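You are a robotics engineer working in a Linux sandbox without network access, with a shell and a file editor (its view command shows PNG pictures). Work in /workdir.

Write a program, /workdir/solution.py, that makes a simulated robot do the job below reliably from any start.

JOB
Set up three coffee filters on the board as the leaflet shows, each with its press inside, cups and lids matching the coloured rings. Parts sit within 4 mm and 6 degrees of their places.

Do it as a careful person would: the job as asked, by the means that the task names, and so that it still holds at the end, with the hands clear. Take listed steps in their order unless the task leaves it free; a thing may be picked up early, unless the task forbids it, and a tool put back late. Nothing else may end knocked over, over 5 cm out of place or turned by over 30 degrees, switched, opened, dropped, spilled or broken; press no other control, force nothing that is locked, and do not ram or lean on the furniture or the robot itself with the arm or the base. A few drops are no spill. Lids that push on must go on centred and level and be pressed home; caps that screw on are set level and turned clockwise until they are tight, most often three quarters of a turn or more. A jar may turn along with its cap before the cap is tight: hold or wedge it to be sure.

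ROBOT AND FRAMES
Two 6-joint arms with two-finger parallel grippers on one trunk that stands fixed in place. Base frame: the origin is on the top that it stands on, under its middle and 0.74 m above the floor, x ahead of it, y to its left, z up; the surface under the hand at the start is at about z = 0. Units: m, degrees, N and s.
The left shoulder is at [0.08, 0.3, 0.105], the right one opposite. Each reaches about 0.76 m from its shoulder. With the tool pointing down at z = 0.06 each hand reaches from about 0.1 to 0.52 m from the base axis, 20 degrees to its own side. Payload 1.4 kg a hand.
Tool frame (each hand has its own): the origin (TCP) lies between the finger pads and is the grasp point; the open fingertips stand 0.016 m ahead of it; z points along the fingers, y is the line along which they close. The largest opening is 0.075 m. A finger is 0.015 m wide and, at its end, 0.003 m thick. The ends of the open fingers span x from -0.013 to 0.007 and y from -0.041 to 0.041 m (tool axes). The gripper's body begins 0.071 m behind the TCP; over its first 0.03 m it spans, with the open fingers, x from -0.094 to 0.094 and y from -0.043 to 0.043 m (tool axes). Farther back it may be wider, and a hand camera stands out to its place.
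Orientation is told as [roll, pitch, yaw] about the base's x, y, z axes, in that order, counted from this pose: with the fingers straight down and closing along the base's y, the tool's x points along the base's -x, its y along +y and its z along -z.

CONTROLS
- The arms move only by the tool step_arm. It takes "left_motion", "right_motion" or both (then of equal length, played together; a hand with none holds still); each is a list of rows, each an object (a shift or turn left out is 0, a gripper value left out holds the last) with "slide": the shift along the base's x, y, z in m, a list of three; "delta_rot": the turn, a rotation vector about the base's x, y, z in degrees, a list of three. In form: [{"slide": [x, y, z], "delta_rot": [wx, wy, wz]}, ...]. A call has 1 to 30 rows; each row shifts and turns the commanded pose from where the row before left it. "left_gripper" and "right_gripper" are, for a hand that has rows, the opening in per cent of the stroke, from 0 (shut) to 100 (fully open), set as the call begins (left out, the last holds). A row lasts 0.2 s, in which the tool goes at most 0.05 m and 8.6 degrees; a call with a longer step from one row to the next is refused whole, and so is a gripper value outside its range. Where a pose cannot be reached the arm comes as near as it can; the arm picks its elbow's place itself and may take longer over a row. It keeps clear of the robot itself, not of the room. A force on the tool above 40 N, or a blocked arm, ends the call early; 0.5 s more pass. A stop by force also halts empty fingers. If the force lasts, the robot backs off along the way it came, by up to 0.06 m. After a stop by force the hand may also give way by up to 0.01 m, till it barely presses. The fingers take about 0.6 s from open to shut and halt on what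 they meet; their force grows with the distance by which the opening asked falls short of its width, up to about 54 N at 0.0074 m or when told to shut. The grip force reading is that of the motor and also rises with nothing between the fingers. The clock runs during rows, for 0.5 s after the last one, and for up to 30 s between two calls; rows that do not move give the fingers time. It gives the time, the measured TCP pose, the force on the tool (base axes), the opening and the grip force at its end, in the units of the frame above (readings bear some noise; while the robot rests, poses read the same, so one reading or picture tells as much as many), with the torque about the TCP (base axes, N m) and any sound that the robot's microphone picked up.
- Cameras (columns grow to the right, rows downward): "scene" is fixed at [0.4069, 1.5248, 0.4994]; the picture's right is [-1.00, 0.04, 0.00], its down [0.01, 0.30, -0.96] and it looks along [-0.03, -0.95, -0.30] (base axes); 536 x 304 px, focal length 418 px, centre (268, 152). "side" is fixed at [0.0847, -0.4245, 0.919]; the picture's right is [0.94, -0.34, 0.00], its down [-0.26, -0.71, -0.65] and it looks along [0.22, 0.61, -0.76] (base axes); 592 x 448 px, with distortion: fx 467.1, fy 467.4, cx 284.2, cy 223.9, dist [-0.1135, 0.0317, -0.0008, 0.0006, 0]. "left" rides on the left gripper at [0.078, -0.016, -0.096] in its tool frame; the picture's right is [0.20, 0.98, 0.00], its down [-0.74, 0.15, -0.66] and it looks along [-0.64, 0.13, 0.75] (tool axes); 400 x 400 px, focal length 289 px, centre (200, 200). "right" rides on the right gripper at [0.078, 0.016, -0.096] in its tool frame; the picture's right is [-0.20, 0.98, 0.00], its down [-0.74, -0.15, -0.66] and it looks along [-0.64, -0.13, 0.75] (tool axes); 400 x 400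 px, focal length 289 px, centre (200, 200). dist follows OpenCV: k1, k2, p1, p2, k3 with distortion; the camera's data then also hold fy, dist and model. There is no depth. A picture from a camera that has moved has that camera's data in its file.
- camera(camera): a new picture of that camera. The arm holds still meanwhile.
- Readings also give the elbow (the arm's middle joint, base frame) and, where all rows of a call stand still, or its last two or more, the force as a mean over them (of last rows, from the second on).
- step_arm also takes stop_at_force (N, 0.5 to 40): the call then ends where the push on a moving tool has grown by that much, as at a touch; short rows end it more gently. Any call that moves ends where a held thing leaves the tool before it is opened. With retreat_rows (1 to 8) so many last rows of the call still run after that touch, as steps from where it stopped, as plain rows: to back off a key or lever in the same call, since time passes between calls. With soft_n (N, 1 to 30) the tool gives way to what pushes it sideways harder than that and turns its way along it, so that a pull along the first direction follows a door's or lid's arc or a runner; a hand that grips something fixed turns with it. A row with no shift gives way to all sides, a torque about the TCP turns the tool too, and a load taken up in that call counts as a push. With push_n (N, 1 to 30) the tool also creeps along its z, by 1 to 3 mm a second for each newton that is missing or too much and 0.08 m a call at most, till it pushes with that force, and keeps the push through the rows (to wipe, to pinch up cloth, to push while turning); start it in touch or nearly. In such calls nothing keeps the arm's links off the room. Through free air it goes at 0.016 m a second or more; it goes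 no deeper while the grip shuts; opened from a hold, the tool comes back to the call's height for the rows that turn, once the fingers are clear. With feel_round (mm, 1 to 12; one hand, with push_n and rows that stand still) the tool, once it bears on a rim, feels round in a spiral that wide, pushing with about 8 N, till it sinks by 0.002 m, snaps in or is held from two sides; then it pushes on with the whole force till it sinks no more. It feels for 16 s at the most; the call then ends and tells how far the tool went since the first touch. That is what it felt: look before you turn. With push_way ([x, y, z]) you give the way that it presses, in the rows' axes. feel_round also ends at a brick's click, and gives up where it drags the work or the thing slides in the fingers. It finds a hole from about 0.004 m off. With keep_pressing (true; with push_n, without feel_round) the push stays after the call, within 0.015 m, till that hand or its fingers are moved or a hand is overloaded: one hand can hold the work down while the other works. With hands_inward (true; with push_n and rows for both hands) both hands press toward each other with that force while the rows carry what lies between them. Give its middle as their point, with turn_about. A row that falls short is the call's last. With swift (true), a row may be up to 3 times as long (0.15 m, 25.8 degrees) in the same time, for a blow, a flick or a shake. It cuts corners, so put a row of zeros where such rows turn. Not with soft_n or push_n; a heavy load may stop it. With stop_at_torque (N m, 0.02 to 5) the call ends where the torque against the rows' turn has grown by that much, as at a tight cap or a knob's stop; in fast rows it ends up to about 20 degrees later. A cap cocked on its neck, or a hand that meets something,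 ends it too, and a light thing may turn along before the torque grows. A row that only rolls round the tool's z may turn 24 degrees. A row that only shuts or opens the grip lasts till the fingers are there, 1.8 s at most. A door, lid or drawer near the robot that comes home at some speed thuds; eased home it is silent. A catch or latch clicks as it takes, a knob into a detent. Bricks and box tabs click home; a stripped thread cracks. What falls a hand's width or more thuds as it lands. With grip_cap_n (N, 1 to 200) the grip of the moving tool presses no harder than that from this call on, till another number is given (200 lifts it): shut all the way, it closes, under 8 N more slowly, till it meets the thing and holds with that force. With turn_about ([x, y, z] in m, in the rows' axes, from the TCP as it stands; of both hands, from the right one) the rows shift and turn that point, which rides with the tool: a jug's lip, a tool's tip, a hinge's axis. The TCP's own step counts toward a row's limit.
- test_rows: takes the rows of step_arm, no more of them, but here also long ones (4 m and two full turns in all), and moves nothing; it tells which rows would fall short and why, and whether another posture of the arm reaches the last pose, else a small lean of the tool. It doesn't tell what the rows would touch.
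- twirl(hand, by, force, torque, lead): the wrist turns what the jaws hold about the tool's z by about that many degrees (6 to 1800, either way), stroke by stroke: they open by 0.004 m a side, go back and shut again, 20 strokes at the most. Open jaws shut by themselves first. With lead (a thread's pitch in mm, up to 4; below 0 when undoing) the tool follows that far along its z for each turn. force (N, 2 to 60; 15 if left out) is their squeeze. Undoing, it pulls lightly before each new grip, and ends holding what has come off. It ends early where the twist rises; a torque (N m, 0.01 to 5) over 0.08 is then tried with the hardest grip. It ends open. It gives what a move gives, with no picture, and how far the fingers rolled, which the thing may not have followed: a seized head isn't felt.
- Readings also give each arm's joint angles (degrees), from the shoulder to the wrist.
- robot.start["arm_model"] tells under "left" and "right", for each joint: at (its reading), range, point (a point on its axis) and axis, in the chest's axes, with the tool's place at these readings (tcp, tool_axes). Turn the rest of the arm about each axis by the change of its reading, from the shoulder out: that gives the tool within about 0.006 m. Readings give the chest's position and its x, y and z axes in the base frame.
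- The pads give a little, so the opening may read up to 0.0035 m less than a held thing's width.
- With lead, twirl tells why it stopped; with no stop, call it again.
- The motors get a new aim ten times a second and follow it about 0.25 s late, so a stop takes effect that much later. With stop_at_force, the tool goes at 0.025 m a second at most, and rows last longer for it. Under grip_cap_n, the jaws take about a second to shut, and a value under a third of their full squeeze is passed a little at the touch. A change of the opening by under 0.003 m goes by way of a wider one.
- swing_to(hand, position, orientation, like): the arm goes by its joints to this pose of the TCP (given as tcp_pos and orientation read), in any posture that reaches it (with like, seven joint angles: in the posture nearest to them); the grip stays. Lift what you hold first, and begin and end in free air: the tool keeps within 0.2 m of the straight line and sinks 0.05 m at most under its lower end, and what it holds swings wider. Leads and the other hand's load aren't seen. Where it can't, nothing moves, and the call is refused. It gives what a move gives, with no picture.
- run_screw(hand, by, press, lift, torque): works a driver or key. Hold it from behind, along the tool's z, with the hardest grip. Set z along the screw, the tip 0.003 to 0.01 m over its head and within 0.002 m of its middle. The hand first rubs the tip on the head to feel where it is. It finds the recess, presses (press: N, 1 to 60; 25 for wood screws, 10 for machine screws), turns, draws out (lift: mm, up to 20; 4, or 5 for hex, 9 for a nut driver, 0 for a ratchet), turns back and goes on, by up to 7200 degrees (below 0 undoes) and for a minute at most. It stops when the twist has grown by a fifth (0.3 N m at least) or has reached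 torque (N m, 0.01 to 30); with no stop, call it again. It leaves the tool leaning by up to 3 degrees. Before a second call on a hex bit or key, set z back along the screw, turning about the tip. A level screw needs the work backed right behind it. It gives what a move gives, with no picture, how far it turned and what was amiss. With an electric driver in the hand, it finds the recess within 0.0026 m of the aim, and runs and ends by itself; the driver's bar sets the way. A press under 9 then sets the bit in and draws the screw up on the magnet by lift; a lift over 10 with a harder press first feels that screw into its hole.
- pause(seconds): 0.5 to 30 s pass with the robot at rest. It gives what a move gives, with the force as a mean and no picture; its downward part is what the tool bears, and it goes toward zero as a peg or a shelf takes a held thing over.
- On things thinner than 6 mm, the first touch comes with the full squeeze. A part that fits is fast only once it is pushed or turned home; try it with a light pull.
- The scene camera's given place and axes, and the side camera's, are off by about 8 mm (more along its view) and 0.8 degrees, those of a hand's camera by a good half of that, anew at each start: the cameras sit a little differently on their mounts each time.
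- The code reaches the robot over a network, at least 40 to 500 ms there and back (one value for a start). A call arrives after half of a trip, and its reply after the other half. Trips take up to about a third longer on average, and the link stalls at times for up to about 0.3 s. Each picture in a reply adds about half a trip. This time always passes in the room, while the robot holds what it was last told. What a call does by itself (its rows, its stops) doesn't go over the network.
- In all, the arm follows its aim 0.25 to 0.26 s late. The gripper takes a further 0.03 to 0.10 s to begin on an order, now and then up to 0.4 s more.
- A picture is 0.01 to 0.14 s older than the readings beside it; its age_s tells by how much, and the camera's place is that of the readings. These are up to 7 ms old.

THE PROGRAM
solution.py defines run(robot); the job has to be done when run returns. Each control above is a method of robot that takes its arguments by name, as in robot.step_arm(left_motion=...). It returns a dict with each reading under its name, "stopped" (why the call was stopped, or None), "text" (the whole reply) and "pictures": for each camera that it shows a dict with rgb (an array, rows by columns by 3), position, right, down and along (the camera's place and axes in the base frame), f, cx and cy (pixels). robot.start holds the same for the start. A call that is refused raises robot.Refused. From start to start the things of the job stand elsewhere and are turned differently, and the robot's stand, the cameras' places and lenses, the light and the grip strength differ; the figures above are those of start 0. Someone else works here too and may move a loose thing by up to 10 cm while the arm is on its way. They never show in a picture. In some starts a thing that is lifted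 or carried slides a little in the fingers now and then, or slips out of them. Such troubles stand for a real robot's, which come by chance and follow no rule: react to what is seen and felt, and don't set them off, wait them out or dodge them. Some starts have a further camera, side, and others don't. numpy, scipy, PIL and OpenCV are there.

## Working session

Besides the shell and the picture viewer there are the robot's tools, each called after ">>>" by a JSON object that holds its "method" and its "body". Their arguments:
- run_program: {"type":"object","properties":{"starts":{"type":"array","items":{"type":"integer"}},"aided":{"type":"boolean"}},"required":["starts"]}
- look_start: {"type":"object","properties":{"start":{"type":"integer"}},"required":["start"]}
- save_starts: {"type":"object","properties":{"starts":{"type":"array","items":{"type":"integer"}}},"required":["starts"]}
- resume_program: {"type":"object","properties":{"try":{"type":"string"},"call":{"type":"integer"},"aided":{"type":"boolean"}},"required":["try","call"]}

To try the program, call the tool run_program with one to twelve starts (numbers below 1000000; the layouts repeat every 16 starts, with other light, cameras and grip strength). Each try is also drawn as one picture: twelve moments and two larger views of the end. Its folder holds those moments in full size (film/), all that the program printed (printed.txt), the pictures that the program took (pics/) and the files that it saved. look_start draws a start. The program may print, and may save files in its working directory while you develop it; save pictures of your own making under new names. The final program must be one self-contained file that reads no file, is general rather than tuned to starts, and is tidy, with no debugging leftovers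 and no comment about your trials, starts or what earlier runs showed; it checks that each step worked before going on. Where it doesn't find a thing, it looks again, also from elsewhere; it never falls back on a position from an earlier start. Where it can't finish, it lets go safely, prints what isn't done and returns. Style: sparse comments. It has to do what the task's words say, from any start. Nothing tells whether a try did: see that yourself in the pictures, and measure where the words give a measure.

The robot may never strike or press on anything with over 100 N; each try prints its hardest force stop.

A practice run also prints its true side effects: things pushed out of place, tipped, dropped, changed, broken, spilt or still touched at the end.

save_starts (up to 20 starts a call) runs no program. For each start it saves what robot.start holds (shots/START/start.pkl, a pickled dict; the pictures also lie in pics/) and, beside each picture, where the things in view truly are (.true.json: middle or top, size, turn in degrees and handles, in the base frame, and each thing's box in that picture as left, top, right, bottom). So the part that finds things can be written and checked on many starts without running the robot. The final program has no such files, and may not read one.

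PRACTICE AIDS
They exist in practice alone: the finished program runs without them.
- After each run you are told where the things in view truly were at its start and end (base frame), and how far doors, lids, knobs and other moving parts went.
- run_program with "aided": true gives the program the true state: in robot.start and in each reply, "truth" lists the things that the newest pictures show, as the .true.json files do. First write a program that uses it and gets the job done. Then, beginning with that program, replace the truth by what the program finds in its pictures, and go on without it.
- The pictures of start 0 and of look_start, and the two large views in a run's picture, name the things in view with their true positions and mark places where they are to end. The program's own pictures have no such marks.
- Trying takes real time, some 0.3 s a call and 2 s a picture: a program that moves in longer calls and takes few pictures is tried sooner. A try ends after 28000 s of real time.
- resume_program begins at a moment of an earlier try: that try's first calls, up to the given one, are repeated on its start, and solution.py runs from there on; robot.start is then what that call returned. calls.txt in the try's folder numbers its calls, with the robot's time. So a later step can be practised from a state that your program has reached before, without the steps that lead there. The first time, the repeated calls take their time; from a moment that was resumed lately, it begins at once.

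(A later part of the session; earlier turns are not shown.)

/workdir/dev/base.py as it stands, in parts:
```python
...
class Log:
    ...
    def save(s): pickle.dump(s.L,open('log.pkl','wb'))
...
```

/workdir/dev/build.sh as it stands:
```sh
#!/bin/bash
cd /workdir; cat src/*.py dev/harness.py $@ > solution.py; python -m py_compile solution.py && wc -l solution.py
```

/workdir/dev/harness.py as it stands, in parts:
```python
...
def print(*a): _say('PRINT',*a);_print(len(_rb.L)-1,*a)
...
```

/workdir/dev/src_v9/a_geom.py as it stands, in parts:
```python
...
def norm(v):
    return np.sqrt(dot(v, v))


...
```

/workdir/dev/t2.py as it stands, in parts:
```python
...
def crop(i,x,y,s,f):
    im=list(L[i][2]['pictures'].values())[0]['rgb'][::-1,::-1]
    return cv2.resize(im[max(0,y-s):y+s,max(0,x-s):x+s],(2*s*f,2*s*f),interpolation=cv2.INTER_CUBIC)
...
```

>>> {"method": "run_program", "body": {"starts": [70,71,72,73,74,75,76,77,78,79,80,81]}}

```text
start 70: the program ran to its end; ended at 721 s after 397 calls; force stops 0; side effects: none; picture: runs/027_start70/film.png
truly, at the start (base frame, m): milk glass middle [0.112, -0.048, 0.038], turned -47.0 degrees; red filter cup middle [0.611, -0.51, 0.029], turned -38.0 degrees; filter press middle [0.322, -0.225, 0.014], turned -48.0 degrees; red filter lid middle [0.431, -0.361, 0.014], turned -39.0 degrees; milk glass middle [0.63, -0.3, 0.038], turned -41.0 degrees; gold filter cup middle [0.144, 0.061, 0.029], turned -26.0 degrees; filter press middle [0.362, -0.284, 0.014], turned -59.0 degrees; gold filter lid middle [0.316, -0.425, 0.014], turned -71.0 degrees; milk glass middle [0.238, -0.024, 0.038], turned -43.0 degrees; green filter cup middle [0.702, -0.442, 0.029], turned -20.0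 degrees; filter press middle [0.256, -0.268, 0.014], turned -52.0 degrees; green filter lid middle [0.168, -0.207, 0.014], turned -14.0 degrees; coffee board middle [0.428, -0.18, 0.016], turned -45.0 degrees; leaflet middle [0.59, 0.04, 0.133], turned -27.0 degrees
truly, at the end (base frame, m): milk glass middle [0.503, -0.255, 0.057], turned -173.0 degrees; red filter cup middle [0.354, -0.106, 0.117], turned 21.0 degrees; filter press middle [0.354, -0.106, 0.124], turned -15.0 degrees; red filter lid middle [0.355, -0.105, 0.154], turned 10.0 degrees; milk glass middle [0.429, -0.18, 0.057], turned -3.0 degrees; gold filter cup middle [0.429, -0.18, 0.117], turned -86.0 degrees; filter press middle [0.428, -0.179, 0.124], turned -59.0 degrees; gold filter lid middle [0.428, -0.18, 0.154], turned -26.0 degrees; milk glass middle [0.353, -0.106, 0.057], turned -67.0 degrees; green filter cup middle [0.503, -0.255, 0.117], turned -2.0 degrees; filter press middle [0.502, -0.254, 0.124], turned -36.0 degrees; green filter lid middle [0.503, -0.255, 0.154], turned -16.0 degrees; coffee board middle [0.428, -0.18, 0.016], turned -45.0 degrees; lamp oil bottle middle [0.074, 0.781, 0.103], turned -23.0 degrees
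All three filters are set up.

start 71: the program ran to its end; ended at 674 s after 358 calls; force stops 0; side effects: none; picture: runs/027_start71/film.png
truly, at the start (base frame, m): milk glass middle [0.489, 0.541, 0.038], turned -111.0 degrees; red filter cup middle [0.097, 0.062, 0.029], turned -127.0 degrees; filter press middle [0.295, 0.34, 0.014], turned -132.0 degrees; red filter lid middle [0.182, 0.234, 0.014], turned -132.0 degrees; milk glass middle [0.212, 0.045, 0.038], turned -124.0 degrees; gold filter cup middle [0.671, 0.448, 0.029], turned -100.0 degrees; filter press middle [0.243, 0.284, 0.014], turned -121.0 degrees; gold filter lid middle [0.137, 0.15, 0.014], turned -137.0 degrees; milk glass middle [0.576, 0.358, 0.038], turned -111.0 degrees; green filter cup middle [0.184, -0.097, 0.029], turned -166.0 degrees; filter press middle [0.337, 0.423, 0.014], turned -159.0 degrees; green filter lid middle [0.406, 0.495, 0.014], turned -146.0 degrees; condensed milk tin middle [0.364, -0.421, 0.043], turned -117.0 degrees; roast coffee tin middle [0.293, -0.491, 0.043], turned -113.0 degrees; leaflet middle [0.641, 0.005, 0.133], turned -137.0 degrees
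truly, at the end (base frame, m): milk glass middle [0.312, 0.135, 0.057], turned -173.0 degrees; red filter cup middle [0.46, 0.283, 0.117], turned -9.0 degrees; filter press middle [0.46, 0.283, 0.124], turned -143.0 degrees; red filter lid middle [0.461, 0.283, 0.154], turned -141.0 degrees; milk glass middle [0.386, 0.208, 0.057], turned -81.0 degrees; gold filter cup middle [0.386, 0.209, 0.117], turned -129.0 degrees; filter press middle [0.386, 0.209, 0.124], turned -150.0 degrees; gold filter lid middle [0.387, 0.208, 0.154], turned -120.0 degrees; milk glass middle [0.46, 0.283, 0.057], turned -119.0 degrees; green filter cup middle [0.312, 0.135, 0.117], turned -136.0 degrees; filter press middle [0.312, 0.134, 0.124], turned 144.0 degrees; green filter lid middle [0.312, 0.134, 0.154], turned 151.0 degrees; roast coffee tin middle [0.293, -0.491, 0.043], turned -113.0 degrees; condensed milk tin middle [0.364, -0.421, 0.043], turned -117.0 degrees; coffee board middle [0.385, 0.209, 0.016], turned -135.0 degrees; peppercorn tin middle [0.032, -0.753, 0.043], turned -157.0 degrees
All three filters are set up.

start 72: the program ran to its end; ended at 787 s after 397 calls; force stops 0; side effects: none; picture: runs/027_start72/film.png
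truly, at the start (base frame, m): milk glass middle [0.474, 0.548, 0.038], turned -143.0 degrees; red filter cup middle [0.03, 0.148, 0.029], turned -117.0 degrees; filter press middle [0.349, 0.325, 0.014], turned -129.0 degrees; red filter lid middle [0.192, 0.23, 0.014], turned -132.0 degrees; milk glass middle [0.246, 0.043, 0.038], turned -142.0 degrees; gold filter cup middle [0.704, 0.417, 0.029], turned -121.0 degrees; filter press middle [0.262, 0.303, 0.014], turned -159.0 degrees; gold filter lid middle [0.183, 0.095, 0.014], turned -131.0 degrees; milk glass middle [0.524, 0.382, 0.038], turned -140.0 degrees; green filter cup middle [0.177, -0.052, 0.029], turned -116.0 degrees; filter press middle [0.383, 0.399, 0.014], turned -138.0 degrees; green filter lid middle [0.463, 0.447, 0.014], turned -137.0 degrees; coffee board middle [0.385, 0.209, 0.016], turned -135.0 degrees; condensed milk tin middle [0.364, -0.421, 0.043], turned -117.0 degrees; roast coffee tin middle [0.293, -0.491, 0.043], turned -113.0 degrees; leaflet middle [0.584, 0.044, 0.133], turned -128.0 degrees
truly, at the end (base frame, m): milk glass middle [0.311, 0.135, 0.057], turned 156.0 degrees; red filter cup middle [0.459, 0.283, 0.117], turned -30.0 degrees; filter press middle [0.46, 0.283, 0.124], turned -136.0 degrees; red filter lid middle [0.46, 0.283, 0.154], turned -142.0 degrees; milk glass middle [0.385, 0.208, 0.057], turned -78.0 degrees; gold filter cup middle [0.385, 0.208, 0.117], turned -143.0 degrees; filter press middle [0.385, 0.208, 0.124], turned 171.0 degrees; gold filter lid middle [0.386, 0.207, 0.154], turned -87.0 degrees; milk glass middle [0.459, 0.282, 0.057], turned -153.0 degrees; green filter cup middle [0.312, 0.134, 0.117], turned -78.0 degrees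; filter press middle [0.311, 0.134, 0.124], turned 172.0 degrees; green filter lid middle [0.312, 0.134, 0.154], turned 170.0 degrees; roast coffee tin middle [0.293, -0.491, 0.043], turned -113.0 degrees; condensed milk tin middle [0.364, -0.421, 0.043], turned -117.0 degrees; coffee board middle [0.385, 0.209, 0.016], turned -135.0 degrees; leaflet middle [0.584, 0.044, 0.133], turned -128.0 degrees
the red cup is not where it was
All three filters are set up.

start 73: the program ran to its end; ended at 777 s after 463 calls; force stops 0; side effects: none; picture: runs/027_start73/film.png
truly, at the start (base frame, m): milk glass middle [0.104, -0.165, 0.038], turned -58.0 degrees; red filter cup middle [0.52, -0.53, 0.029], turned -34.0 degrees; filter press middle [0.318, -0.252, 0.014], turned -48.0 degrees; red filter lid middle [0.297, -0.351, 0.014], turned -22.0 degrees; milk glass middle [0.618, -0.324, 0.038], turned -55.0 degrees; gold filter cup middle [0.156, 0.051, 0.029], turned -42.0 degrees; filter press middle [0.38, -0.299, 0.014], turned -51.0 degrees; gold filter lid middle [0.422, -0.469, 0.014], turned -72.0 degrees; milk glass middle [0.281, 0.009, 0.038], turned -30.0 degrees; green filter cup middle [0.698, -0.424, 0.029], turned -62.0 degrees; filter press middle [0.259, -0.196, 0.014], turned -58.0 degrees; green filter lid middle [0.183, -0.094, 0.014], turned -79.0 degrees; leaflet middle [0.572, 0.14, 0.133], turned -30.0 degrees
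truly, at the end (base frame, m): milk glass middle [0.501, -0.254, 0.057], turned -92.0 degrees; red filter cup middle [0.355, -0.105, 0.117], turned 25.0 degrees; filter press middle [0.502, -0.253, 0.124], turned -53.0 degrees; red filter lid middle [0.355, -0.104, 0.154], turned 22.0 degrees; milk glass middle [0.428, -0.18, 0.057], turned -1.0 degrees; gold filter cup middle [0.428, -0.18, 0.117], turned -98.0 degrees; filter press middle [0.427, -0.179, 0.124], turned -34.0 degrees; gold filter lid middle [0.428, -0.179, 0.154], turned -30.0 degrees; milk glass middle [0.354, -0.106, 0.057], turned -51.0 degrees; green filter cup middle [0.502, -0.254, 0.117], turned -46.0 degrees; filter press middle [0.354, -0.105, 0.124], turned -52.0 degrees; green filter lid middle [0.503, -0.254, 0.154], turned -131.0 degrees; coffee board middle [0.428, -0.18, 0.016], turned -45.0 degrees; lamp oil bottle middle [0.074, 0.781, 0.103], turned -23.0 degrees
All three filters are set up.

start 74: the program ran to its end; ended at 709 s after 376 calls; force stops 0; side effects: none; picture: runs/027_start74/film.png
truly, at the start (base frame, m): milk glass middle [0.054, -0.095, 0.038], turned -41.0 degrees; red filter cup middle [0.435, -0.625, 0.029], turned -73.0 degrees; filter press middle [0.214, -0.347, 0.014], turned -34.0 degrees; red filter lid middle [0.273, -0.437, 0.014], turned -37.0 degrees; milk glass middle [0.572, -0.36, 0.038], turned -7.0 degrees; gold filter cup middle [0.13, 0.057, 0.029], turned -52.0 degrees; filter press middle [0.255, -0.291, 0.014], turned -46.0 degrees; gold filter lid middle [0.483, -0.457, 0.014], turned -58.0 degrees; milk glass middle [0.219, -0.062, 0.038], turned -24.0 degrees; green filter cup middle [0.563,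 -0.575, 0.029], turned -52.0 degrees; filter press middle [0.17, -0.25, 0.014], turned -39.0 degrees; green filter lid middle [0.151, -0.145, 0.014], turned -30.0 degrees; leaflet middle [0.572, 0.031, 0.133], turned -44.0 degrees; coffee board middle [0.357, -0.251, 0.016], turned -45.0 degrees
truly, at the end (base frame, m): milk glass middle [0.431, -0.325, 0.057], turned -163.0 degrees; red filter cup middle [0.282, -0.177, 0.117], turned 1.0 degrees; filter press middle [0.356, -0.25, 0.124], turned 31.0 degrees; red filter lid middle [0.283, -0.177, 0.154], turned 29.0 degrees; milk glass middle [0.357, -0.25, 0.057], turned -30.0 degrees; gold filter cup middle [0.357, -0.25, 0.117], turned -113.0 degrees; filter press middle [0.282, -0.177, 0.124], turned -58.0 degrees; gold filter lid middle [0.357, -0.25, 0.154], turned -27.0 degrees; milk glass middle [0.282, -0.177, 0.057], turned -53.0 degrees; green filter cup middle [0.431, -0.325, 0.117], turned -26.0 degrees; filter press middle [0.431, -0.325, 0.124], turned -14.0 degrees; green filter lid middle [0.43, -0.324, 0.154], turned -74.0 degrees; lamp oil bottle middle [0.004, 0.711, 0.103], turned -23.0 degrees; coffee board middle [0.357, -0.251, 0.016], turned -45.0 degrees
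All three filters are set up.

start 75: the program ran to its end; ended at 586 s after 357 calls; force stops 0; side effects: none; picture: runs/027_start75/film.png
truly, at the start (base frame, m): milk glass middle [0.016, -0.106, 0.038], turned -50.0 degrees; red filter cup middle [0.517, -0.5, 0.029], turned -62.0 degrees; filter press middle [0.237, -0.239, 0.014], turned -47.0 degrees; red filter lid middle [0.318, -0.374, 0.014], turned -68.0 degrees; milk glass middle [0.545, -0.303, 0.038], turned -32.0 degrees; gold filter cup middle [0.124, 0.057, 0.029], turned -36.0 degrees; filter press middle [0.277, -0.296, 0.014], turned -42.0 degrees; gold filter lid middle [0.378, -0.445, 0.014], turned -31.0 degrees; milk glass middle [0.222, 0.021, 0.038], turned -46.0 degrees; green filter cup middle [0.635, -0.436, 0.029], turned -76.0 degrees; filter press middle [0.171, -0.206, 0.014], turned -43.0 degrees; green filter lid middle [0.11, -0.135, 0.014], turned -69.0 degrees; leaflet middle [0.527, 0.027, 0.133], turned -25.0 degrees
truly, at the end (base frame, m): milk glass middle [0.431, -0.254, 0.057], turned -143.0 degrees; red filter cup middle [0.284, -0.106, 0.117], turned 8.0 degrees; filter press middle [0.284, -0.106, 0.124], turned 0.0 degrees; red filter lid middle [0.284, -0.106, 0.154], turned -9.0 degrees; milk glass middle [0.356, -0.18, 0.057], turned 1.0 degrees; gold filter cup middle [0.357, -0.18, 0.117], turned -80.0 degrees; filter press middle [0.357, -0.18, 0.124], turned -11.0 degrees; gold filter lid middle [0.357, -0.179, 0.154], turned 17.0 degrees; milk glass middle [0.283, -0.107, 0.057], turned -68.0 degrees; green filter cup middle [0.431, -0.254, 0.117], turned -65.0 degrees; filter press middle [0.431, -0.255, 0.124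], turned -44.0 degrees; green filter lid middle [0.431, -0.254, 0.154], turned -108.0 degrees; coffee board middle [0.357, -0.18, 0.016], turned -45.0 degrees; leaflet middle [0.527, 0.027, 0.133], turned -25.0 degrees
All three filters are set up.

start 76: the program ran to its end; ended at 708 s after 388 calls; force stops 0; side effects: none; picture: runs/027_start76/film.png
truly, at the start (base frame, m): milk glass middle [0.523, 0.512, 0.038], turned -167.0 degrees; red filter cup middle [0.051, 0.142, 0.029], turned -117.0 degrees; filter press middle [0.353, 0.311, 0.014], turned -163.0 degrees; red filter lid middle [0.228, 0.179, 0.014], turned -132.0 degrees; milk glass middle [0.348, -0.066, 0.038], turned -97.0 degrees; gold filter cup middle [0.749, 0.373, 0.029], turned -136.0 degrees; filter press middle [0.315, 0.226, 0.014], turned -121.0 degrees; gold filter lid middle [0.194, 0.07, 0.014], turned -148.0 degrees; milk glass middle [0.621, 0.282, 0.038], turned -126.0 degrees; green filter cup middle [0.153, -0.038, 0.029], turned -100.0 degrees; filter press middle [0.428, 0.346, 0.014], turned -125.0 degrees; green filter lid middle [0.583, 0.397, 0.014], turned -121.0 degrees; coffee board middle [0.421, 0.173, 0.016], turned -135.0 degrees; condensed milk tin middle [0.4, -0.456, 0.043], turned -117.0 degrees; roast coffee tin middle [0.329, -0.527, 0.043], turned -113.0 degrees; leaflet middle [0.654, -0.133, 0.133], turned -134.0 degrees
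truly, at the end (base frame, m): milk glass middle [0.346, 0.099, 0.057], turned 132.0 degrees; red filter cup middle [0.495, 0.248, 0.117], turned -62.0 degrees; filter press middle [0.346, 0.098, 0.124], turned 158.0 degrees; red filter lid middle [0.495, 0.248, 0.154], turned -123.0 degrees; milk glass middle [0.421, 0.173, 0.057], turned -74.0 degrees; gold filter cup middle [0.421, 0.173, 0.117], turned -161.0 degrees; filter press middle [0.421, 0.172, 0.124], turned -124.0 degrees; gold filter lid middle [0.421, 0.173, 0.154], turned -106.0 degrees; milk glass middle [0.495, 0.248, 0.057], turned -131.0 degrees; green filter cup middle [0.346, 0.098, 0.117], turned -60.0 degrees; filter press middle [0.496, 0.248, 0.124], turned -155.0 degrees; green filter lid middle [0.347, 0.099, 0.154], turned -168.0 degrees; roast coffee tin middle [0.329, -0.527, 0.043], turned -113.0 degrees; condensed milk tin middle [0.4, -0.456, 0.043], turned -117.0 degrees; coffee board middle [0.421, 0.173, 0.016], turned -135.0 degrees; peppercorn tin middle [0.067, -0.788, 0.043], turned -157.0 degrees
All three filters are set up.

start 77: the program ran to its end; ended at 780 s after 370 calls; force stops 0; side effects: none; picture: runs/027_start77/film.png
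truly, at the start (base frame, m): milk glass middle [0.063, -0.155, 0.038], turned -31.0 degrees; red filter cup middle [0.509, -0.531, 0.029], turned -47.0 degrees; filter press middle [0.244, -0.251, 0.014], turned -53.0 degrees; red filter lid middle [0.369, -0.346, 0.014], turned -45.0 degrees; milk glass middle [0.551, -0.334, 0.038], turned -45.0 degrees; gold filter cup middle [0.117, 0.091, 0.029], turned -23.0 degrees; filter press middle [0.312, -0.298, 0.014], turned -50.0 degrees; gold filter lid middle [0.43, -0.441, 0.014], turned -40.0 degrees; milk glass middle [0.192, 0.004, 0.038], turned -46.0 degrees; green filter cup middle [0.648, -0.397, 0.029], turned -56.0 degrees; filter press middle [0.181, -0.172, 0.014], turned -43.0 degrees; green filter lid middle [0.111, -0.094, 0.014], turned -43.0 degrees; coffee board middle [0.357, -0.18, 0.016], turned -45.0 degrees; leaflet middle [0.608, 0.019, 0.133], turned -45.0 degrees
truly, at the end (base frame, m): milk glass middle [0.432, -0.254, 0.057], turned -93.0 degrees; red filter cup middle [0.284, -0.107, 0.117], turned 24.0 degrees; filter press middle [0.431, -0.254, 0.124], turned -42.0 degrees; red filter lid middle [0.284, -0.106, 0.154], turned -34.0 degrees; milk glass middle [0.357, -0.181, 0.057], turned -7.0 degrees; gold filter cup middle [0.356, -0.181, 0.117], turned -87.0 degrees; filter press middle [0.356, -0.18, 0.124], turned -27.0 degrees; gold filter lid middle [0.357, -0.181, 0.154], turned 4.0 degrees; milk glass middle [0.283, -0.107, 0.057], turned -70.0 degrees; green filter cup middle [0.431, -0.255, 0.117], turned -54.0 degrees; filter press middle [0.284, -0.106, 0.124], turned -26.0 degrees; green filter lid middle [0.432, -0.254, 0.154], turned -110.0 degrees; coffee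 board middle [0.357, -0.18, 0.016], turned -45.0 degrees; leaflet middle [0.608, 0.019, 0.133], turned -45.0 degrees; lamp oil bottle middle [0.004, 0.781, 0.103], turned -23.0 degrees
All three filters are set up.

start 78: the program ran to its end; ended at 706 s after 371 calls; force stops 0; side effects: none; picture: runs/027_start78/film.png
truly, at the start (base frame, m): milk glass middle [0.474, 0.488, 0.038], turned -153.0 degrees; red filter cup middle [0.084, 0.15, 0.029], turned -132.0 degrees; filter press middle [0.333, 0.247, 0.014], turned -131.0 degrees; red filter lid middle [0.211, 0.126, 0.014], turned -157.0 degrees; milk glass middle [0.244, -0.048, 0.038], turned -131.0 degrees; gold filter cup middle [0.655, 0.345, 0.029], turned -139.0 degrees; filter press middle [0.261, 0.2, 0.014], turned -142.0 degrees; gold filter lid middle [0.123, 0.036, 0.014], turned -168.0 degrees; milk glass middle [0.547, 0.298, 0.038], turned -143.0 degrees; green filter cup middle [0.137, -0.119, 0.029], turned -128.0 degrees; filter press middle [0.295, 0.325, 0.014], turned -158.0 degrees; green filter lid middle [0.45, 0.374, 0.014], turned -141.0 degrees; coffee board middle [0.385, 0.138, 0.016], turned -135.0 degrees; condensed milk tin middle [0.364, -0.491, 0.043], turned -117.0 degrees; leaflet middle [0.58, -0.054, 0.133], turned -125.0 degrees
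truly, at the end (base frame, m): milk glass middle [0.311, 0.063, 0.057], turned 139.0 degrees; red filter cup middle [0.46, 0.211, 0.117], turned -93.0 degrees; filter press middle [0.46, 0.212, 0.124], turned -118.0 degrees; red filter lid middle [0.46, 0.212, 0.154], turned -121.0 degrees; milk glass middle [0.385, 0.139, 0.057], turned -95.0 degrees; gold filter cup middle [0.385, 0.138, 0.117], turned -170.0 degrees; filter press middle [0.386, 0.138, 0.124], turned -142.0 degrees; gold filter lid middle [0.386, 0.137, 0.154], turned -118.0 degrees; milk glass middle [0.459, 0.212, 0.057], turned -154.0 degrees; green filter cup middle [0.312, 0.063, 0.117], turned -91.0 degrees; filter press middle [0.312, 0.063, 0.124], turned 153.0 degrees; green filter lid middle [0.312, 0.063, 0.154], turned 165.0 degrees; roast coffee tin middle [0.293, -0.562, 0.043], turned -113.0 degrees; condensed milk tin middle [0.364, -0.491, 0.043], turned -117.0 degrees; coffee board middle [0.385, 0.138, 0.016], turned -135.0 degrees; leaflet middle [0.58, -0.054, 0.133], turned -125.0 degrees
All three filters are set up.

start 79: the program ran to its end; ended at 584 s after 352 calls; force stops 0; side effects: none; picture: runs/027_start79/film.png
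truly, at the start (base frame, m): milk glass middle [0.497, 0.513, 0.038], turned -145.0 degrees; red filter cup middle [0.016, 0.174, 0.029], turned -139.0 degrees; filter press middle [0.316, 0.346, 0.014], turned -146.0 degrees; red filter lid middle [0.215, 0.19, 0.014], turned -131.0 degrees; milk glass middle [0.269, -0.005, 0.038], turned -158.0 degrees; gold filter cup middle [0.637, 0.32, 0.029], turned -108.0 degrees; filter press middle [0.249, 0.305, 0.014], turned -134.0 degrees; gold filter lid middle [0.141, 0.09, 0.014], turned -146.0 degrees; milk glass middle [0.536, 0.371, 0.038], turned -147.0 degrees; green filter cup middle [0.212, -0.126, 0.029], turned -132.0 degrees; filter press middle [0.378, 0.396, 0.014], turned -122.0 degrees; green filter lid middle [0.449, 0.442, 0.014], turned -142.0 degrees; coffee board middle [0.385, 0.209, 0.016], turned -135.0 degrees; condensed milk tin middle [0.364, -0.421, 0.043], turned -117.0 degrees; roast coffee tin middle [0.293, -0.491, 0.043], turned -113.0 degrees; leaflet middle [0.637, -0.002, 0.133], turned -148.0 degrees
truly, at the end (base frame, m): milk glass middle [0.311, 0.134, 0.057], turned 156.0 degrees; red filter cup middle [0.46, 0.282, 0.117], turned -43.0 degrees; filter press middle [0.387, 0.209, 0.124], turned -172.0 degrees; red filter lid middle [0.461, 0.282, 0.154], turned -118.0 degrees; milk glass middle [0.386, 0.209, 0.057], turned -118.0 degrees; gold filter cup middle [0.386, 0.208, 0.117], turned -100.0 degrees; filter press middle [0.311, 0.134, 0.124], turned 170.0 degrees; gold filter lid middle [0.387, 0.208, 0.154], turned -92.0 degrees; milk glass middle [0.459, 0.282, 0.057], turned -158.0 degrees; green filter cup middle [0.311, 0.134, 0.117], turned -125.0 degrees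; filter press middle [0.459, 0.282, 0.124], turned -141.0 degrees; green filter lid middle [0.312, 0.134, 0.154], turned 165.0 degrees; roast coffee tin middle [0.293, -0.491, 0.043], turned -113.0 degrees; condensed milk tin middle [0.364, -0.421, 0.043], turned -117.0 degrees; coffee board middle [0.385, 0.209, 0.016], turned -135.0 degrees; peppercorn tin middle [0.032, -0.753, 0.043], turned -157.0 degrees
the red cup is not where it was
All three filters are set up.

start 80: the program ran to its end; ended at 556 s after 343 calls; force stops 0; side effects: none; picture: runs/027_start80/film.png
truly, at the start (base frame, m): milk glass middle [0.412, 0.58, 0.038], turned -125.0 degrees; red filter cup middle [0.223, 0.058, 0.029], turned -134.0 degrees; filter press middle [0.299, 0.34, 0.014], turned -118.0 degrees; red filter lid middle [0.219, 0.21, 0.014], turned -133.0 degrees; milk glass middle [0.262, -0.047, 0.038], turned -143.0 degrees; gold filter cup middle [0.638, 0.337, 0.029], turned -161.0 degrees; filter press middle [0.264, 0.269, 0.014], turned -139.0 degrees; gold filter lid middle [0.163, 0.125, 0.014], turned -125.0 degrees; milk glass middle [0.531, 0.382, 0.038], turned -145.0 degrees; green filter cup middle [0.127, -0.067, 0.029], turned -144.0 degrees; filter press middle [0.342, 0.411, 0.014], turned -119.0 degrees; green filter lid middle [0.465, 0.471, 0.014], turned -138.0 degrees; coffee board middle [0.385, 0.209, 0.016], turned -135.0 degrees; condensed milk tin middle [0.364, -0.421, 0.043], turned -117.0 degrees; roast coffee tin middle [0.293, -0.491, 0.043], turned -113.0 degrees; leaflet middle [0.676, 0.03, 0.133], turned -139.0 degrees
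truly, at the end (base frame, m): milk glass middle [0.312, 0.134, 0.057], turned 164.0 degrees; red filter cup middle [0.461, 0.282, 0.117], turned -75.0 degrees; filter press middle [0.46, 0.283, 0.124], turned -130.0 degrees; red filter lid middle [0.461, 0.283, 0.154], turned -129.0 degrees; milk glass middle [0.385, 0.208, 0.057], turned -114.0 degrees; gold filter cup middle [0.385, 0.208, 0.117], turned -162.0 degrees; filter press middle [0.386, 0.208, 0.124], turned -156.0 degrees; gold filter lid middle [0.386, 0.208, 0.154], turned -91.0 degrees; milk glass middle [0.46, 0.282, 0.057], turned -157.0 degrees; green filter cup middle [0.312, 0.134, 0.117], turned -98.0 degrees; filter press middle [0.312, 0.134, 0.124], turned -174.0 degrees; green filter lid middle [0.312, 0.134, 0.154], turned 165.0 degrees; roast coffee tin middle [0.293, -0.491, 0.043], turned -113.0 degrees; condensed milk tin middle [0.364, -0.421, 0.043], turned -117.0 degrees; coffee board middle [0.385, 0.209, 0.016], turned -135.0 degrees; peppercorn tin middle [0.032, -0.753, 0.043], turned -157.0 degrees
All three filters are set up.

start 81: the program ran to its end; ended at 628 s after 361 calls; force stops 0; side effects: none; picture: runs/027_start81/film.png
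truly, at the start (base frame, m): milk glass middle [0.394, 0.479, 0.038], turned -167.0 degrees; red filter cup middle [0.054, 0.132, 0.029], turned -148.0 degrees; filter press middle [0.319, 0.268, 0.014], turned -140.0 degrees; red filter lid middle [0.206, 0.144, 0.014], turned -161.0 degrees; milk glass middle [0.278, -0.069, 0.038], turned -146.0 degrees; gold filter cup middle [0.637, 0.399, 0.029], turned -157.0 degrees; filter press middle [0.268, 0.205, 0.014], turned -150.0 degrees; gold filter lid middle [0.18, 0.004, 0.014], turned -135.0 degrees; milk glass middle [0.58, 0.281, 0.038], turned -164.0 degrees; green filter cup middle [0.177, -0.133, 0.029], turned -146.0 degrees; filter press middle [0.376, 0.324, 0.014], turned -132.0 degrees; green filter lid middle [0.499, 0.394, 0.014], turned -138.0 degrees; condensed milk tin middle [0.364, -0.491, 0.043], turned -117.0 degrees; roast coffee tin middle [0.293, -0.562, 0.043], turned -113.0 degrees; leaflet middle [0.658, -0.048, 0.133], turned -123.0 degrees; coffee board middle [0.385, 0.138, 0.016], turned -135.0 degrees
truly, at the end (base frame, m): milk glass middle [0.312, 0.063, 0.057], turned 120.0 degrees; red filter cup middle [0.46, 0.213, 0.117], turned -96.0 degrees; filter press middle [0.312, 0.063, 0.124], turned -176.0 degrees; red filter lid middle [0.46, 0.212, 0.154], turned -135.0 degrees; milk glass middle [0.386, 0.138, 0.057], turned -113.0 degrees; gold filter cup middle [0.387, 0.137, 0.117], turned 166.0 degrees; filter press middle [0.386, 0.137, 0.124], turned -152.0 degrees; gold filter lid middle [0.386, 0.138, 0.154], turned -94.0 degrees; milk glass middle [0.459, 0.213, 0.057], turned -175.0 degrees; green filter cup middle [0.312, 0.062, 0.117], turned -115.0 degrees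; filter press middle [0.46, 0.212, 0.124], turned -149.0 degrees; green filter lid middle [0.312, 0.063, 0.154], turned 166.0 degrees; roast coffee tin middle [0.293, -0.562, 0.043], turned -113.0 degrees; condensed milk tin middle [0.364, -0.491, 0.043], turned -117.0 degrees; coffee board middle [0.385, 0.138, 0.016], turned -135.0 degrees
All three filters are set up.
```

```bash
cd /workdir; ls runs/027_start70 runs/027_start70/film | head -40; cat dev/sum.sh; cat dev/j1.py; cat runs/027_start72/printed.txt | head -20
```

```text
runs/027_start70:
calls.txt
film
film.png
pics
printed.txt
solution.py

runs/027_start70/film:
00_0s.png
01_29s.png
02_74s.png
03_103s.png
04_134s.png
05_167s.png
06_225s.png
07_285s.png
08_358s.png
09_455s.png
10_594s.png
11_721s.png
#!/bin/bash
for d in /workdir/runs/$1_*; do echo "== $(basename $d) $(tail -1 $d/notes.txt)"; grep -E "PRINT|STOP|REFUSED|unseen|Error|left.*False" $d/notes.txt | grep -v "All three" | cut -c1-${2:-130} | head -${3:-12}; done
exec(open('/workdir/dev/an.py').read())
import os,re
np.set_printoptions(precision=0)
for name in sorted(os.listdir('runs')):
    if not name.startswith(tuple(sys.argv[1:])) or not glob.glob(f'runs/{name}/log.*'): continue
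    r=Run(name);N=open(f'runs/{name}/notes.txt').read().split('\n');print('==',name,N[-2])
    inj=[(int(l.split()[0]),l) for l in N if 'inject' in l]
    for k,(i,l) in enumerate(inj):
        who=re.search(r'inject (.*?) \[',l)[1];end=inj[k+1][0] if k+1<len(inj) else 9999
        T={}
        for j in range(i,min(i+40,end,len(r.L))):
            for t in r.L[j][2].get('truth',[]):
                if t['name'].replace('filter ','').replace('milk ','')==who and not any(norm(np.array(t['centre'])-x['centre'])<0.004 for m in range(max(0,i-200),i) for x in r.L[m][2].get('truth',[]) if x['name']==t['name'] and x['tilt']<1): T.setdefault((tuple((np.array(t['centre'])*200).round()),round(t['tilt']/5)),(j,t))
        print(l,'->',[(j,(np.array(t['centre'])*1000).round().tolist(),round(t['tilt'])) for j,t in T.values()][:2])
        H=[x.split(' ',2) for x in N if ' hunt ' in x and i<int(x.split()[0])<end]
        print('    hunts',len(H),[h[0]+h[2].replace('hunt '+who,'').replace('np.float64','') for h in H][-1:],[x.split(' ',3)[0]+' '+x.split(' ',3)[3][:40] for x in N if 'PRINT' in x and 'slipped' not in x and 'inject' not in x and i<int(x.split()[0])<end][:3])
the red cup is not where it was
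All three filters are set up.
```

View /workdir/runs/027_start73/film.png

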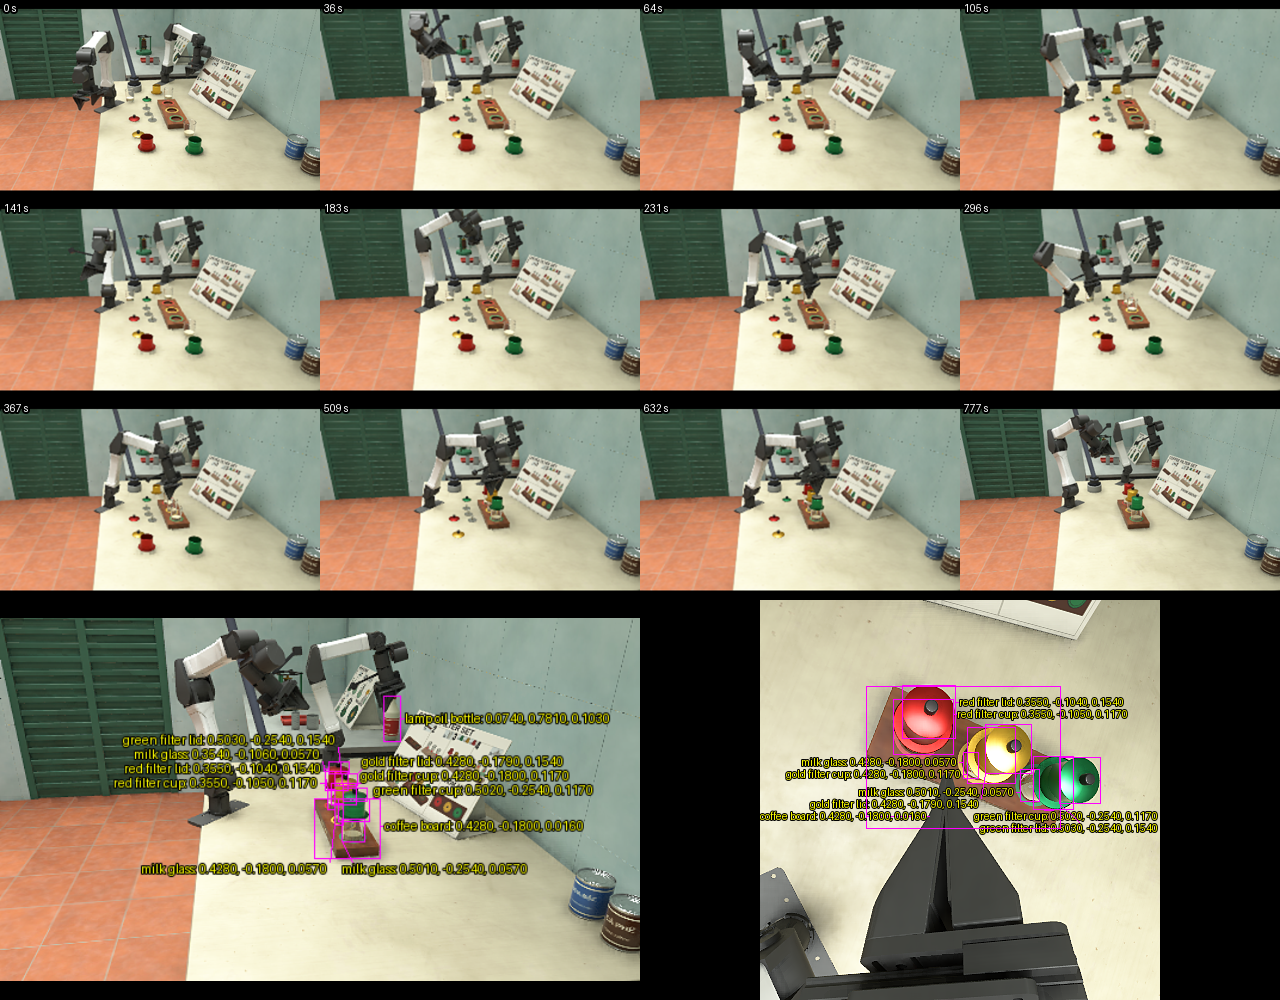

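```bash
cd /workdir; cat > dev/m27.py <<'E'
import numpy as np
T={70:((.428,-.18,-45),"503 -255 57;354 -106 117;354 -106 124;355 -105 154;429 -180 57;429 -180 117;428 -179 124;428 -180 154;353 -106 57;503 -255 117;502 -254 124;503 -255 154"),
71:((.385,.209,-135),"312 135 57;460 283 117;460 283 124;461 283 154;386 208 57;386 209 117;386 209 124;387 208 154;460 283 57;312 135 117;312 134 124;312 134 154"),
72:((.385,.209,-135),"311 135 57;459 283 117;460 283 124;460 283 154;385 208 57;385 208 117;385 208 124;386 207 154;459 282 57;312 134 117;311 134 124;312 134 154"),
73:((.428,-.18,-45),"501 -254 57;355 -105 117;502 -253 124;355 -104 154;428 -180 57;428 -180 117;427 -179 124;428 -179 154;354 -106 57;502 -254 117;354 -105 124;503 -254 154"),
74:((.357,-.251,-45),"431 -325 57;282 -177 117;356 -250 124;283 -177 154;357 -250 57;357 -250 117;282 -177 124;357 -250 154;282 -177 57;431 -325 117;431 -325 124;430 -324 154"),
75:((.357,-.18,-45),"431 -254 57;284 -106 117;284 -106 124;284 -106 154;356 -180 57;357 -180 117;357 -180 124;357 -179 154;283 -107 57;431 -254 117;431 -255 124;431 -254 154"),
76:((.421,.173,-135),"346 99 57;495 248 117;346 98 124;495 248 154;421 173 57;421 173 117;421 172 124;421 173 154;495 248 57;346 98 117;496 248 124;347 99 154"),
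77:((.357,-.18,-45),"432 -254 57;284 -107 117;431 -254 124;284 -106 154;357 -181 57;356 -181 117;356 -180 124;357 -181 154;283 -107 57;431 -255 117;284 -106 124;432 -254 154"),
78:((.385,.138,-135),"311 63 57;460 211 117;460 212 124;460 212 154;385 139 57;385 138 117;386 138 124;386 137 154;459 212 57;312 63 117;312 63 124;312 63 154"),
79:((.385,.209,-135),"311 134 57;460 282 117;387 209 124;461 282 154;386 209 57;386 208 117;311 134 124;387 208 154;459 282 57;311 134 117;459 282 124;312 134 154"),
80:((.385,.209,-135),"312 134 57;461 282 117;460 283 124;461 283 154;385 208 57;385 208 117;386 208 124;386 208 154;460 282 57;312 134 117;312 134 124;312 134 154"),
81:((.385,.138,-135),"312 63 57;460 213 117;312 63 124;460 212 154;386 138 57;387 137 117;386 137 124;386 138 154;459 213 57;312 62 117;460 212 124;312 63 154")}
for s,((x,y,a),t) in T.items():
    P=np.array([r.split() for r in t.split(';')],float);u=np.array([np.cos(np.radians(a)),np.sin(np.radians(a))])
    rings=np.array([x,y])*1000+np.outer([-105,0,105],u);d=np.linalg.norm(P[:,None,:2]-rings,axis=2)
    k=d.argmin(1);print(s,'worst mm %.1f'%d.min(1).max(),'each ring has 4 levels',all(sorted(P[k==i,2])==[57,117,124,154] for i in range(3)),'cup/lid same ring',all(k[1::4]==k[3::4]))
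E
python dev/m27.py
python - <<'E'
from PIL import Image,ImageDraw
import glob
W=Image.new('RGB',(1500,1020))
for i,s in enumerate(range(70,82)):
    f=sorted(glob.glob(f'/workdir/runs/027_start{s}/film/*.png'))
    for j,p in enumerate((f[2],f[-1])):
        im=Image.open(p).convert('RGB');w,h=im.size
        im=im.crop((int(w*.3),int(h*.25),int(w*.75),int(h*.95))).resize((250,255))
        ImageDraw.Draw(im).text((3,3),str(s),fill='yellow');W.paste(im,((i%3)*500+j*250,(i//3)*255))
W.save('/workdir/view/r27.png');print(w,h)
E
```

```text
70 worst mm 1.5 each ring has 4 levels True cup/lid same ring True
71 worst mm 2.2 each ring has 4 levels True cup/lid same ring True
72 worst mm 2.2 each ring has 4 levels True cup/lid same ring True
73 worst mm 2.2 each ring has 4 levels True cup/lid same ring True
74 worst mm 1.8 each ring has 4 levels True cup/lid same ring True
75 worst mm 1.3 each ring has 4 levels True cup/lid same ring True
76 worst mm 1.1 each ring has 4 levels True cup/lid same ring True
77 worst mm 1.8 each ring has 4 levels True cup/lid same ring True
78 worst mm 1.5 each ring has 4 levels True cup/lid same ring True
79 worst mm 2.2 each ring has 4 levels True cup/lid same ring True
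80 worst mm 2.2 each ring has 4 levels True cup/lid same ring True
81 worst mm 2.2 each ring has 4 levels True cup/lid same ring True
640 400
```

View /workdir/view/r27.png

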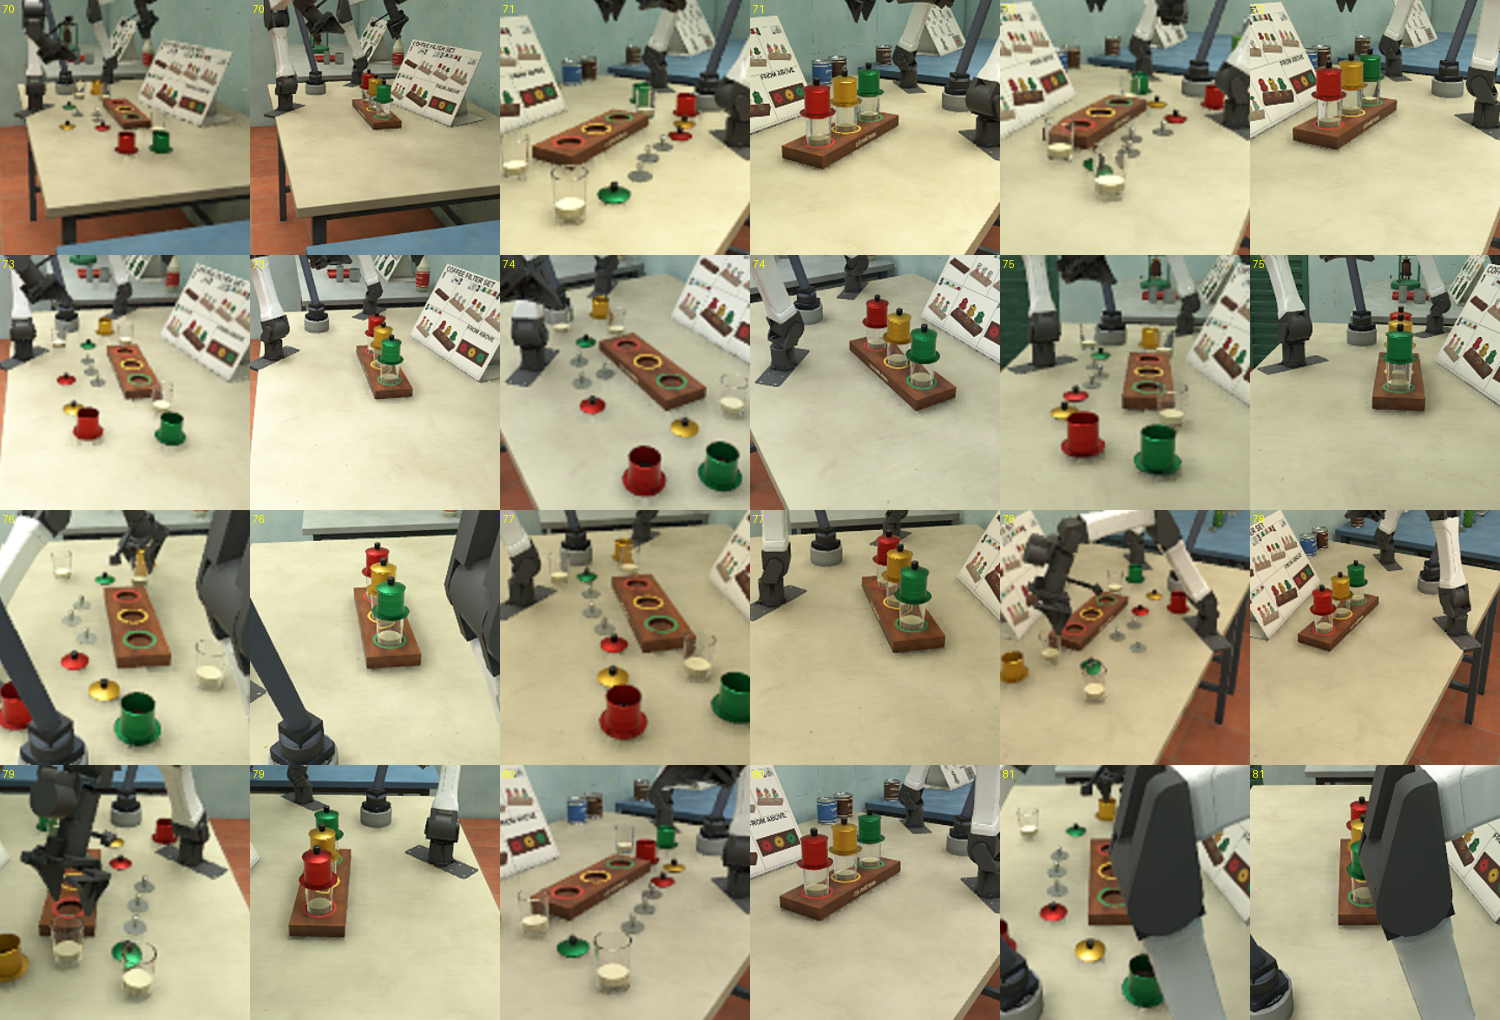

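```bash
cd /workdir; cp solution.py dev/final_run027.py; md5sum solution.py; cp -r src dev/src_v10; dev/build.sh dev/inject_glass.py; cat dev/harness.py
```

```text
a44fe4b1dc44e91c9449264bebdce6ac  solution.py
2010 solution.py

import pickle, time, traceback
class Log:
    def __init__(s,robot): s.r=robot;s.L=[('start',{},robot.start)];s.start=robot.start;s.Refused=robot.Refused;s.t=0
    def __getattr__(s,n):
        def f(**k):
            r=getattr(s.r,n)(**k);s.L.append((n,k,r));s.t=r.get('time_s',s.t)
            if n=='test_rows' and 'fall short' in r['text']: _say('REFUSED',r['text'][:130])
            if n=='step_arm' and (r['stopped'] or 'reach' in r['text']): _say('STOP',r['stopped'],[l for l in r['text'].split('\n') if 'reach' in l])
            return r
        return f
_lines=[];_snaps={};_rb=None;_print=print
def _say(*a):
    _lines.append('%d t%.0f '%(len(_rb.L)-1,_rb.t)+' '.join(str((x*1000).round(1).tolist()) if isinstance(x,np.ndarray) else str(x) for x in a))
def print(*a): _say('PRINT',*a);_print(len(_rb.L)-1,*a)
Worker.note=lambda self,*a:_say(*a)
_look=Worker.look
_bar=Planner.bar
def _state(w): return dict(x=w.world.x.copy(),P=w.world.P.astype(np.float64).copy(),wq=w.world.q,things=[(t.found,w.world.things.index(t.base) if t.base else None,t.hits,t.misses) for t in w.world.things],extra=[(t.fallen,t.kind!='ring' and t.toppled()) for t in w.world.things],held=w.world.things.index(w.sight.held) if w.sight.held else None,grip=w.sight.grip)
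def _look2(self,*a,**k):
    b=_state(self);r=_look(self,*a,**k);i=len(_rb.L)-1;e=_state(self);del e['P']
    _snaps[i]=dict(hand=self.hand,before=b,after=e,q=self.arm.q,way=self.arm.way,width=self.arm.width,discover=list(a[0]) if a else [],eye=self.sight.pic.eye,axes=self.sight.pic.axes,
        fits=[(str(t),f.quality,f.share,f.support,any(f is x for x in r.values()),f.pose) for t,f in self.sight.log],caller=[f.name for f in traceback.extract_stack()[-3:-1]])
    return r
Worker.look=_look2
_run=run
def run(robot):
    global _rb
    _rb=Log(robot);t0=time.time();c0=time.process_time()
    try: _run(_rb)
    except Exception: _say(traceback.format_exc());_print(traceback.format_exc()[-600:])
    _say('END wall %.0f cpu %.0f'%(time.time()-t0,time.process_time()-c0))
    _blob=pickle.dumps((_rb.L,_snaps));[open('log.%d'%(i//30000000),'wb').write(_blob[i:i+30000000]) for i in range(0,len(_blob),30000000)];open('notes.txt','w').write('\n'.join(_lines)+'\n')
```

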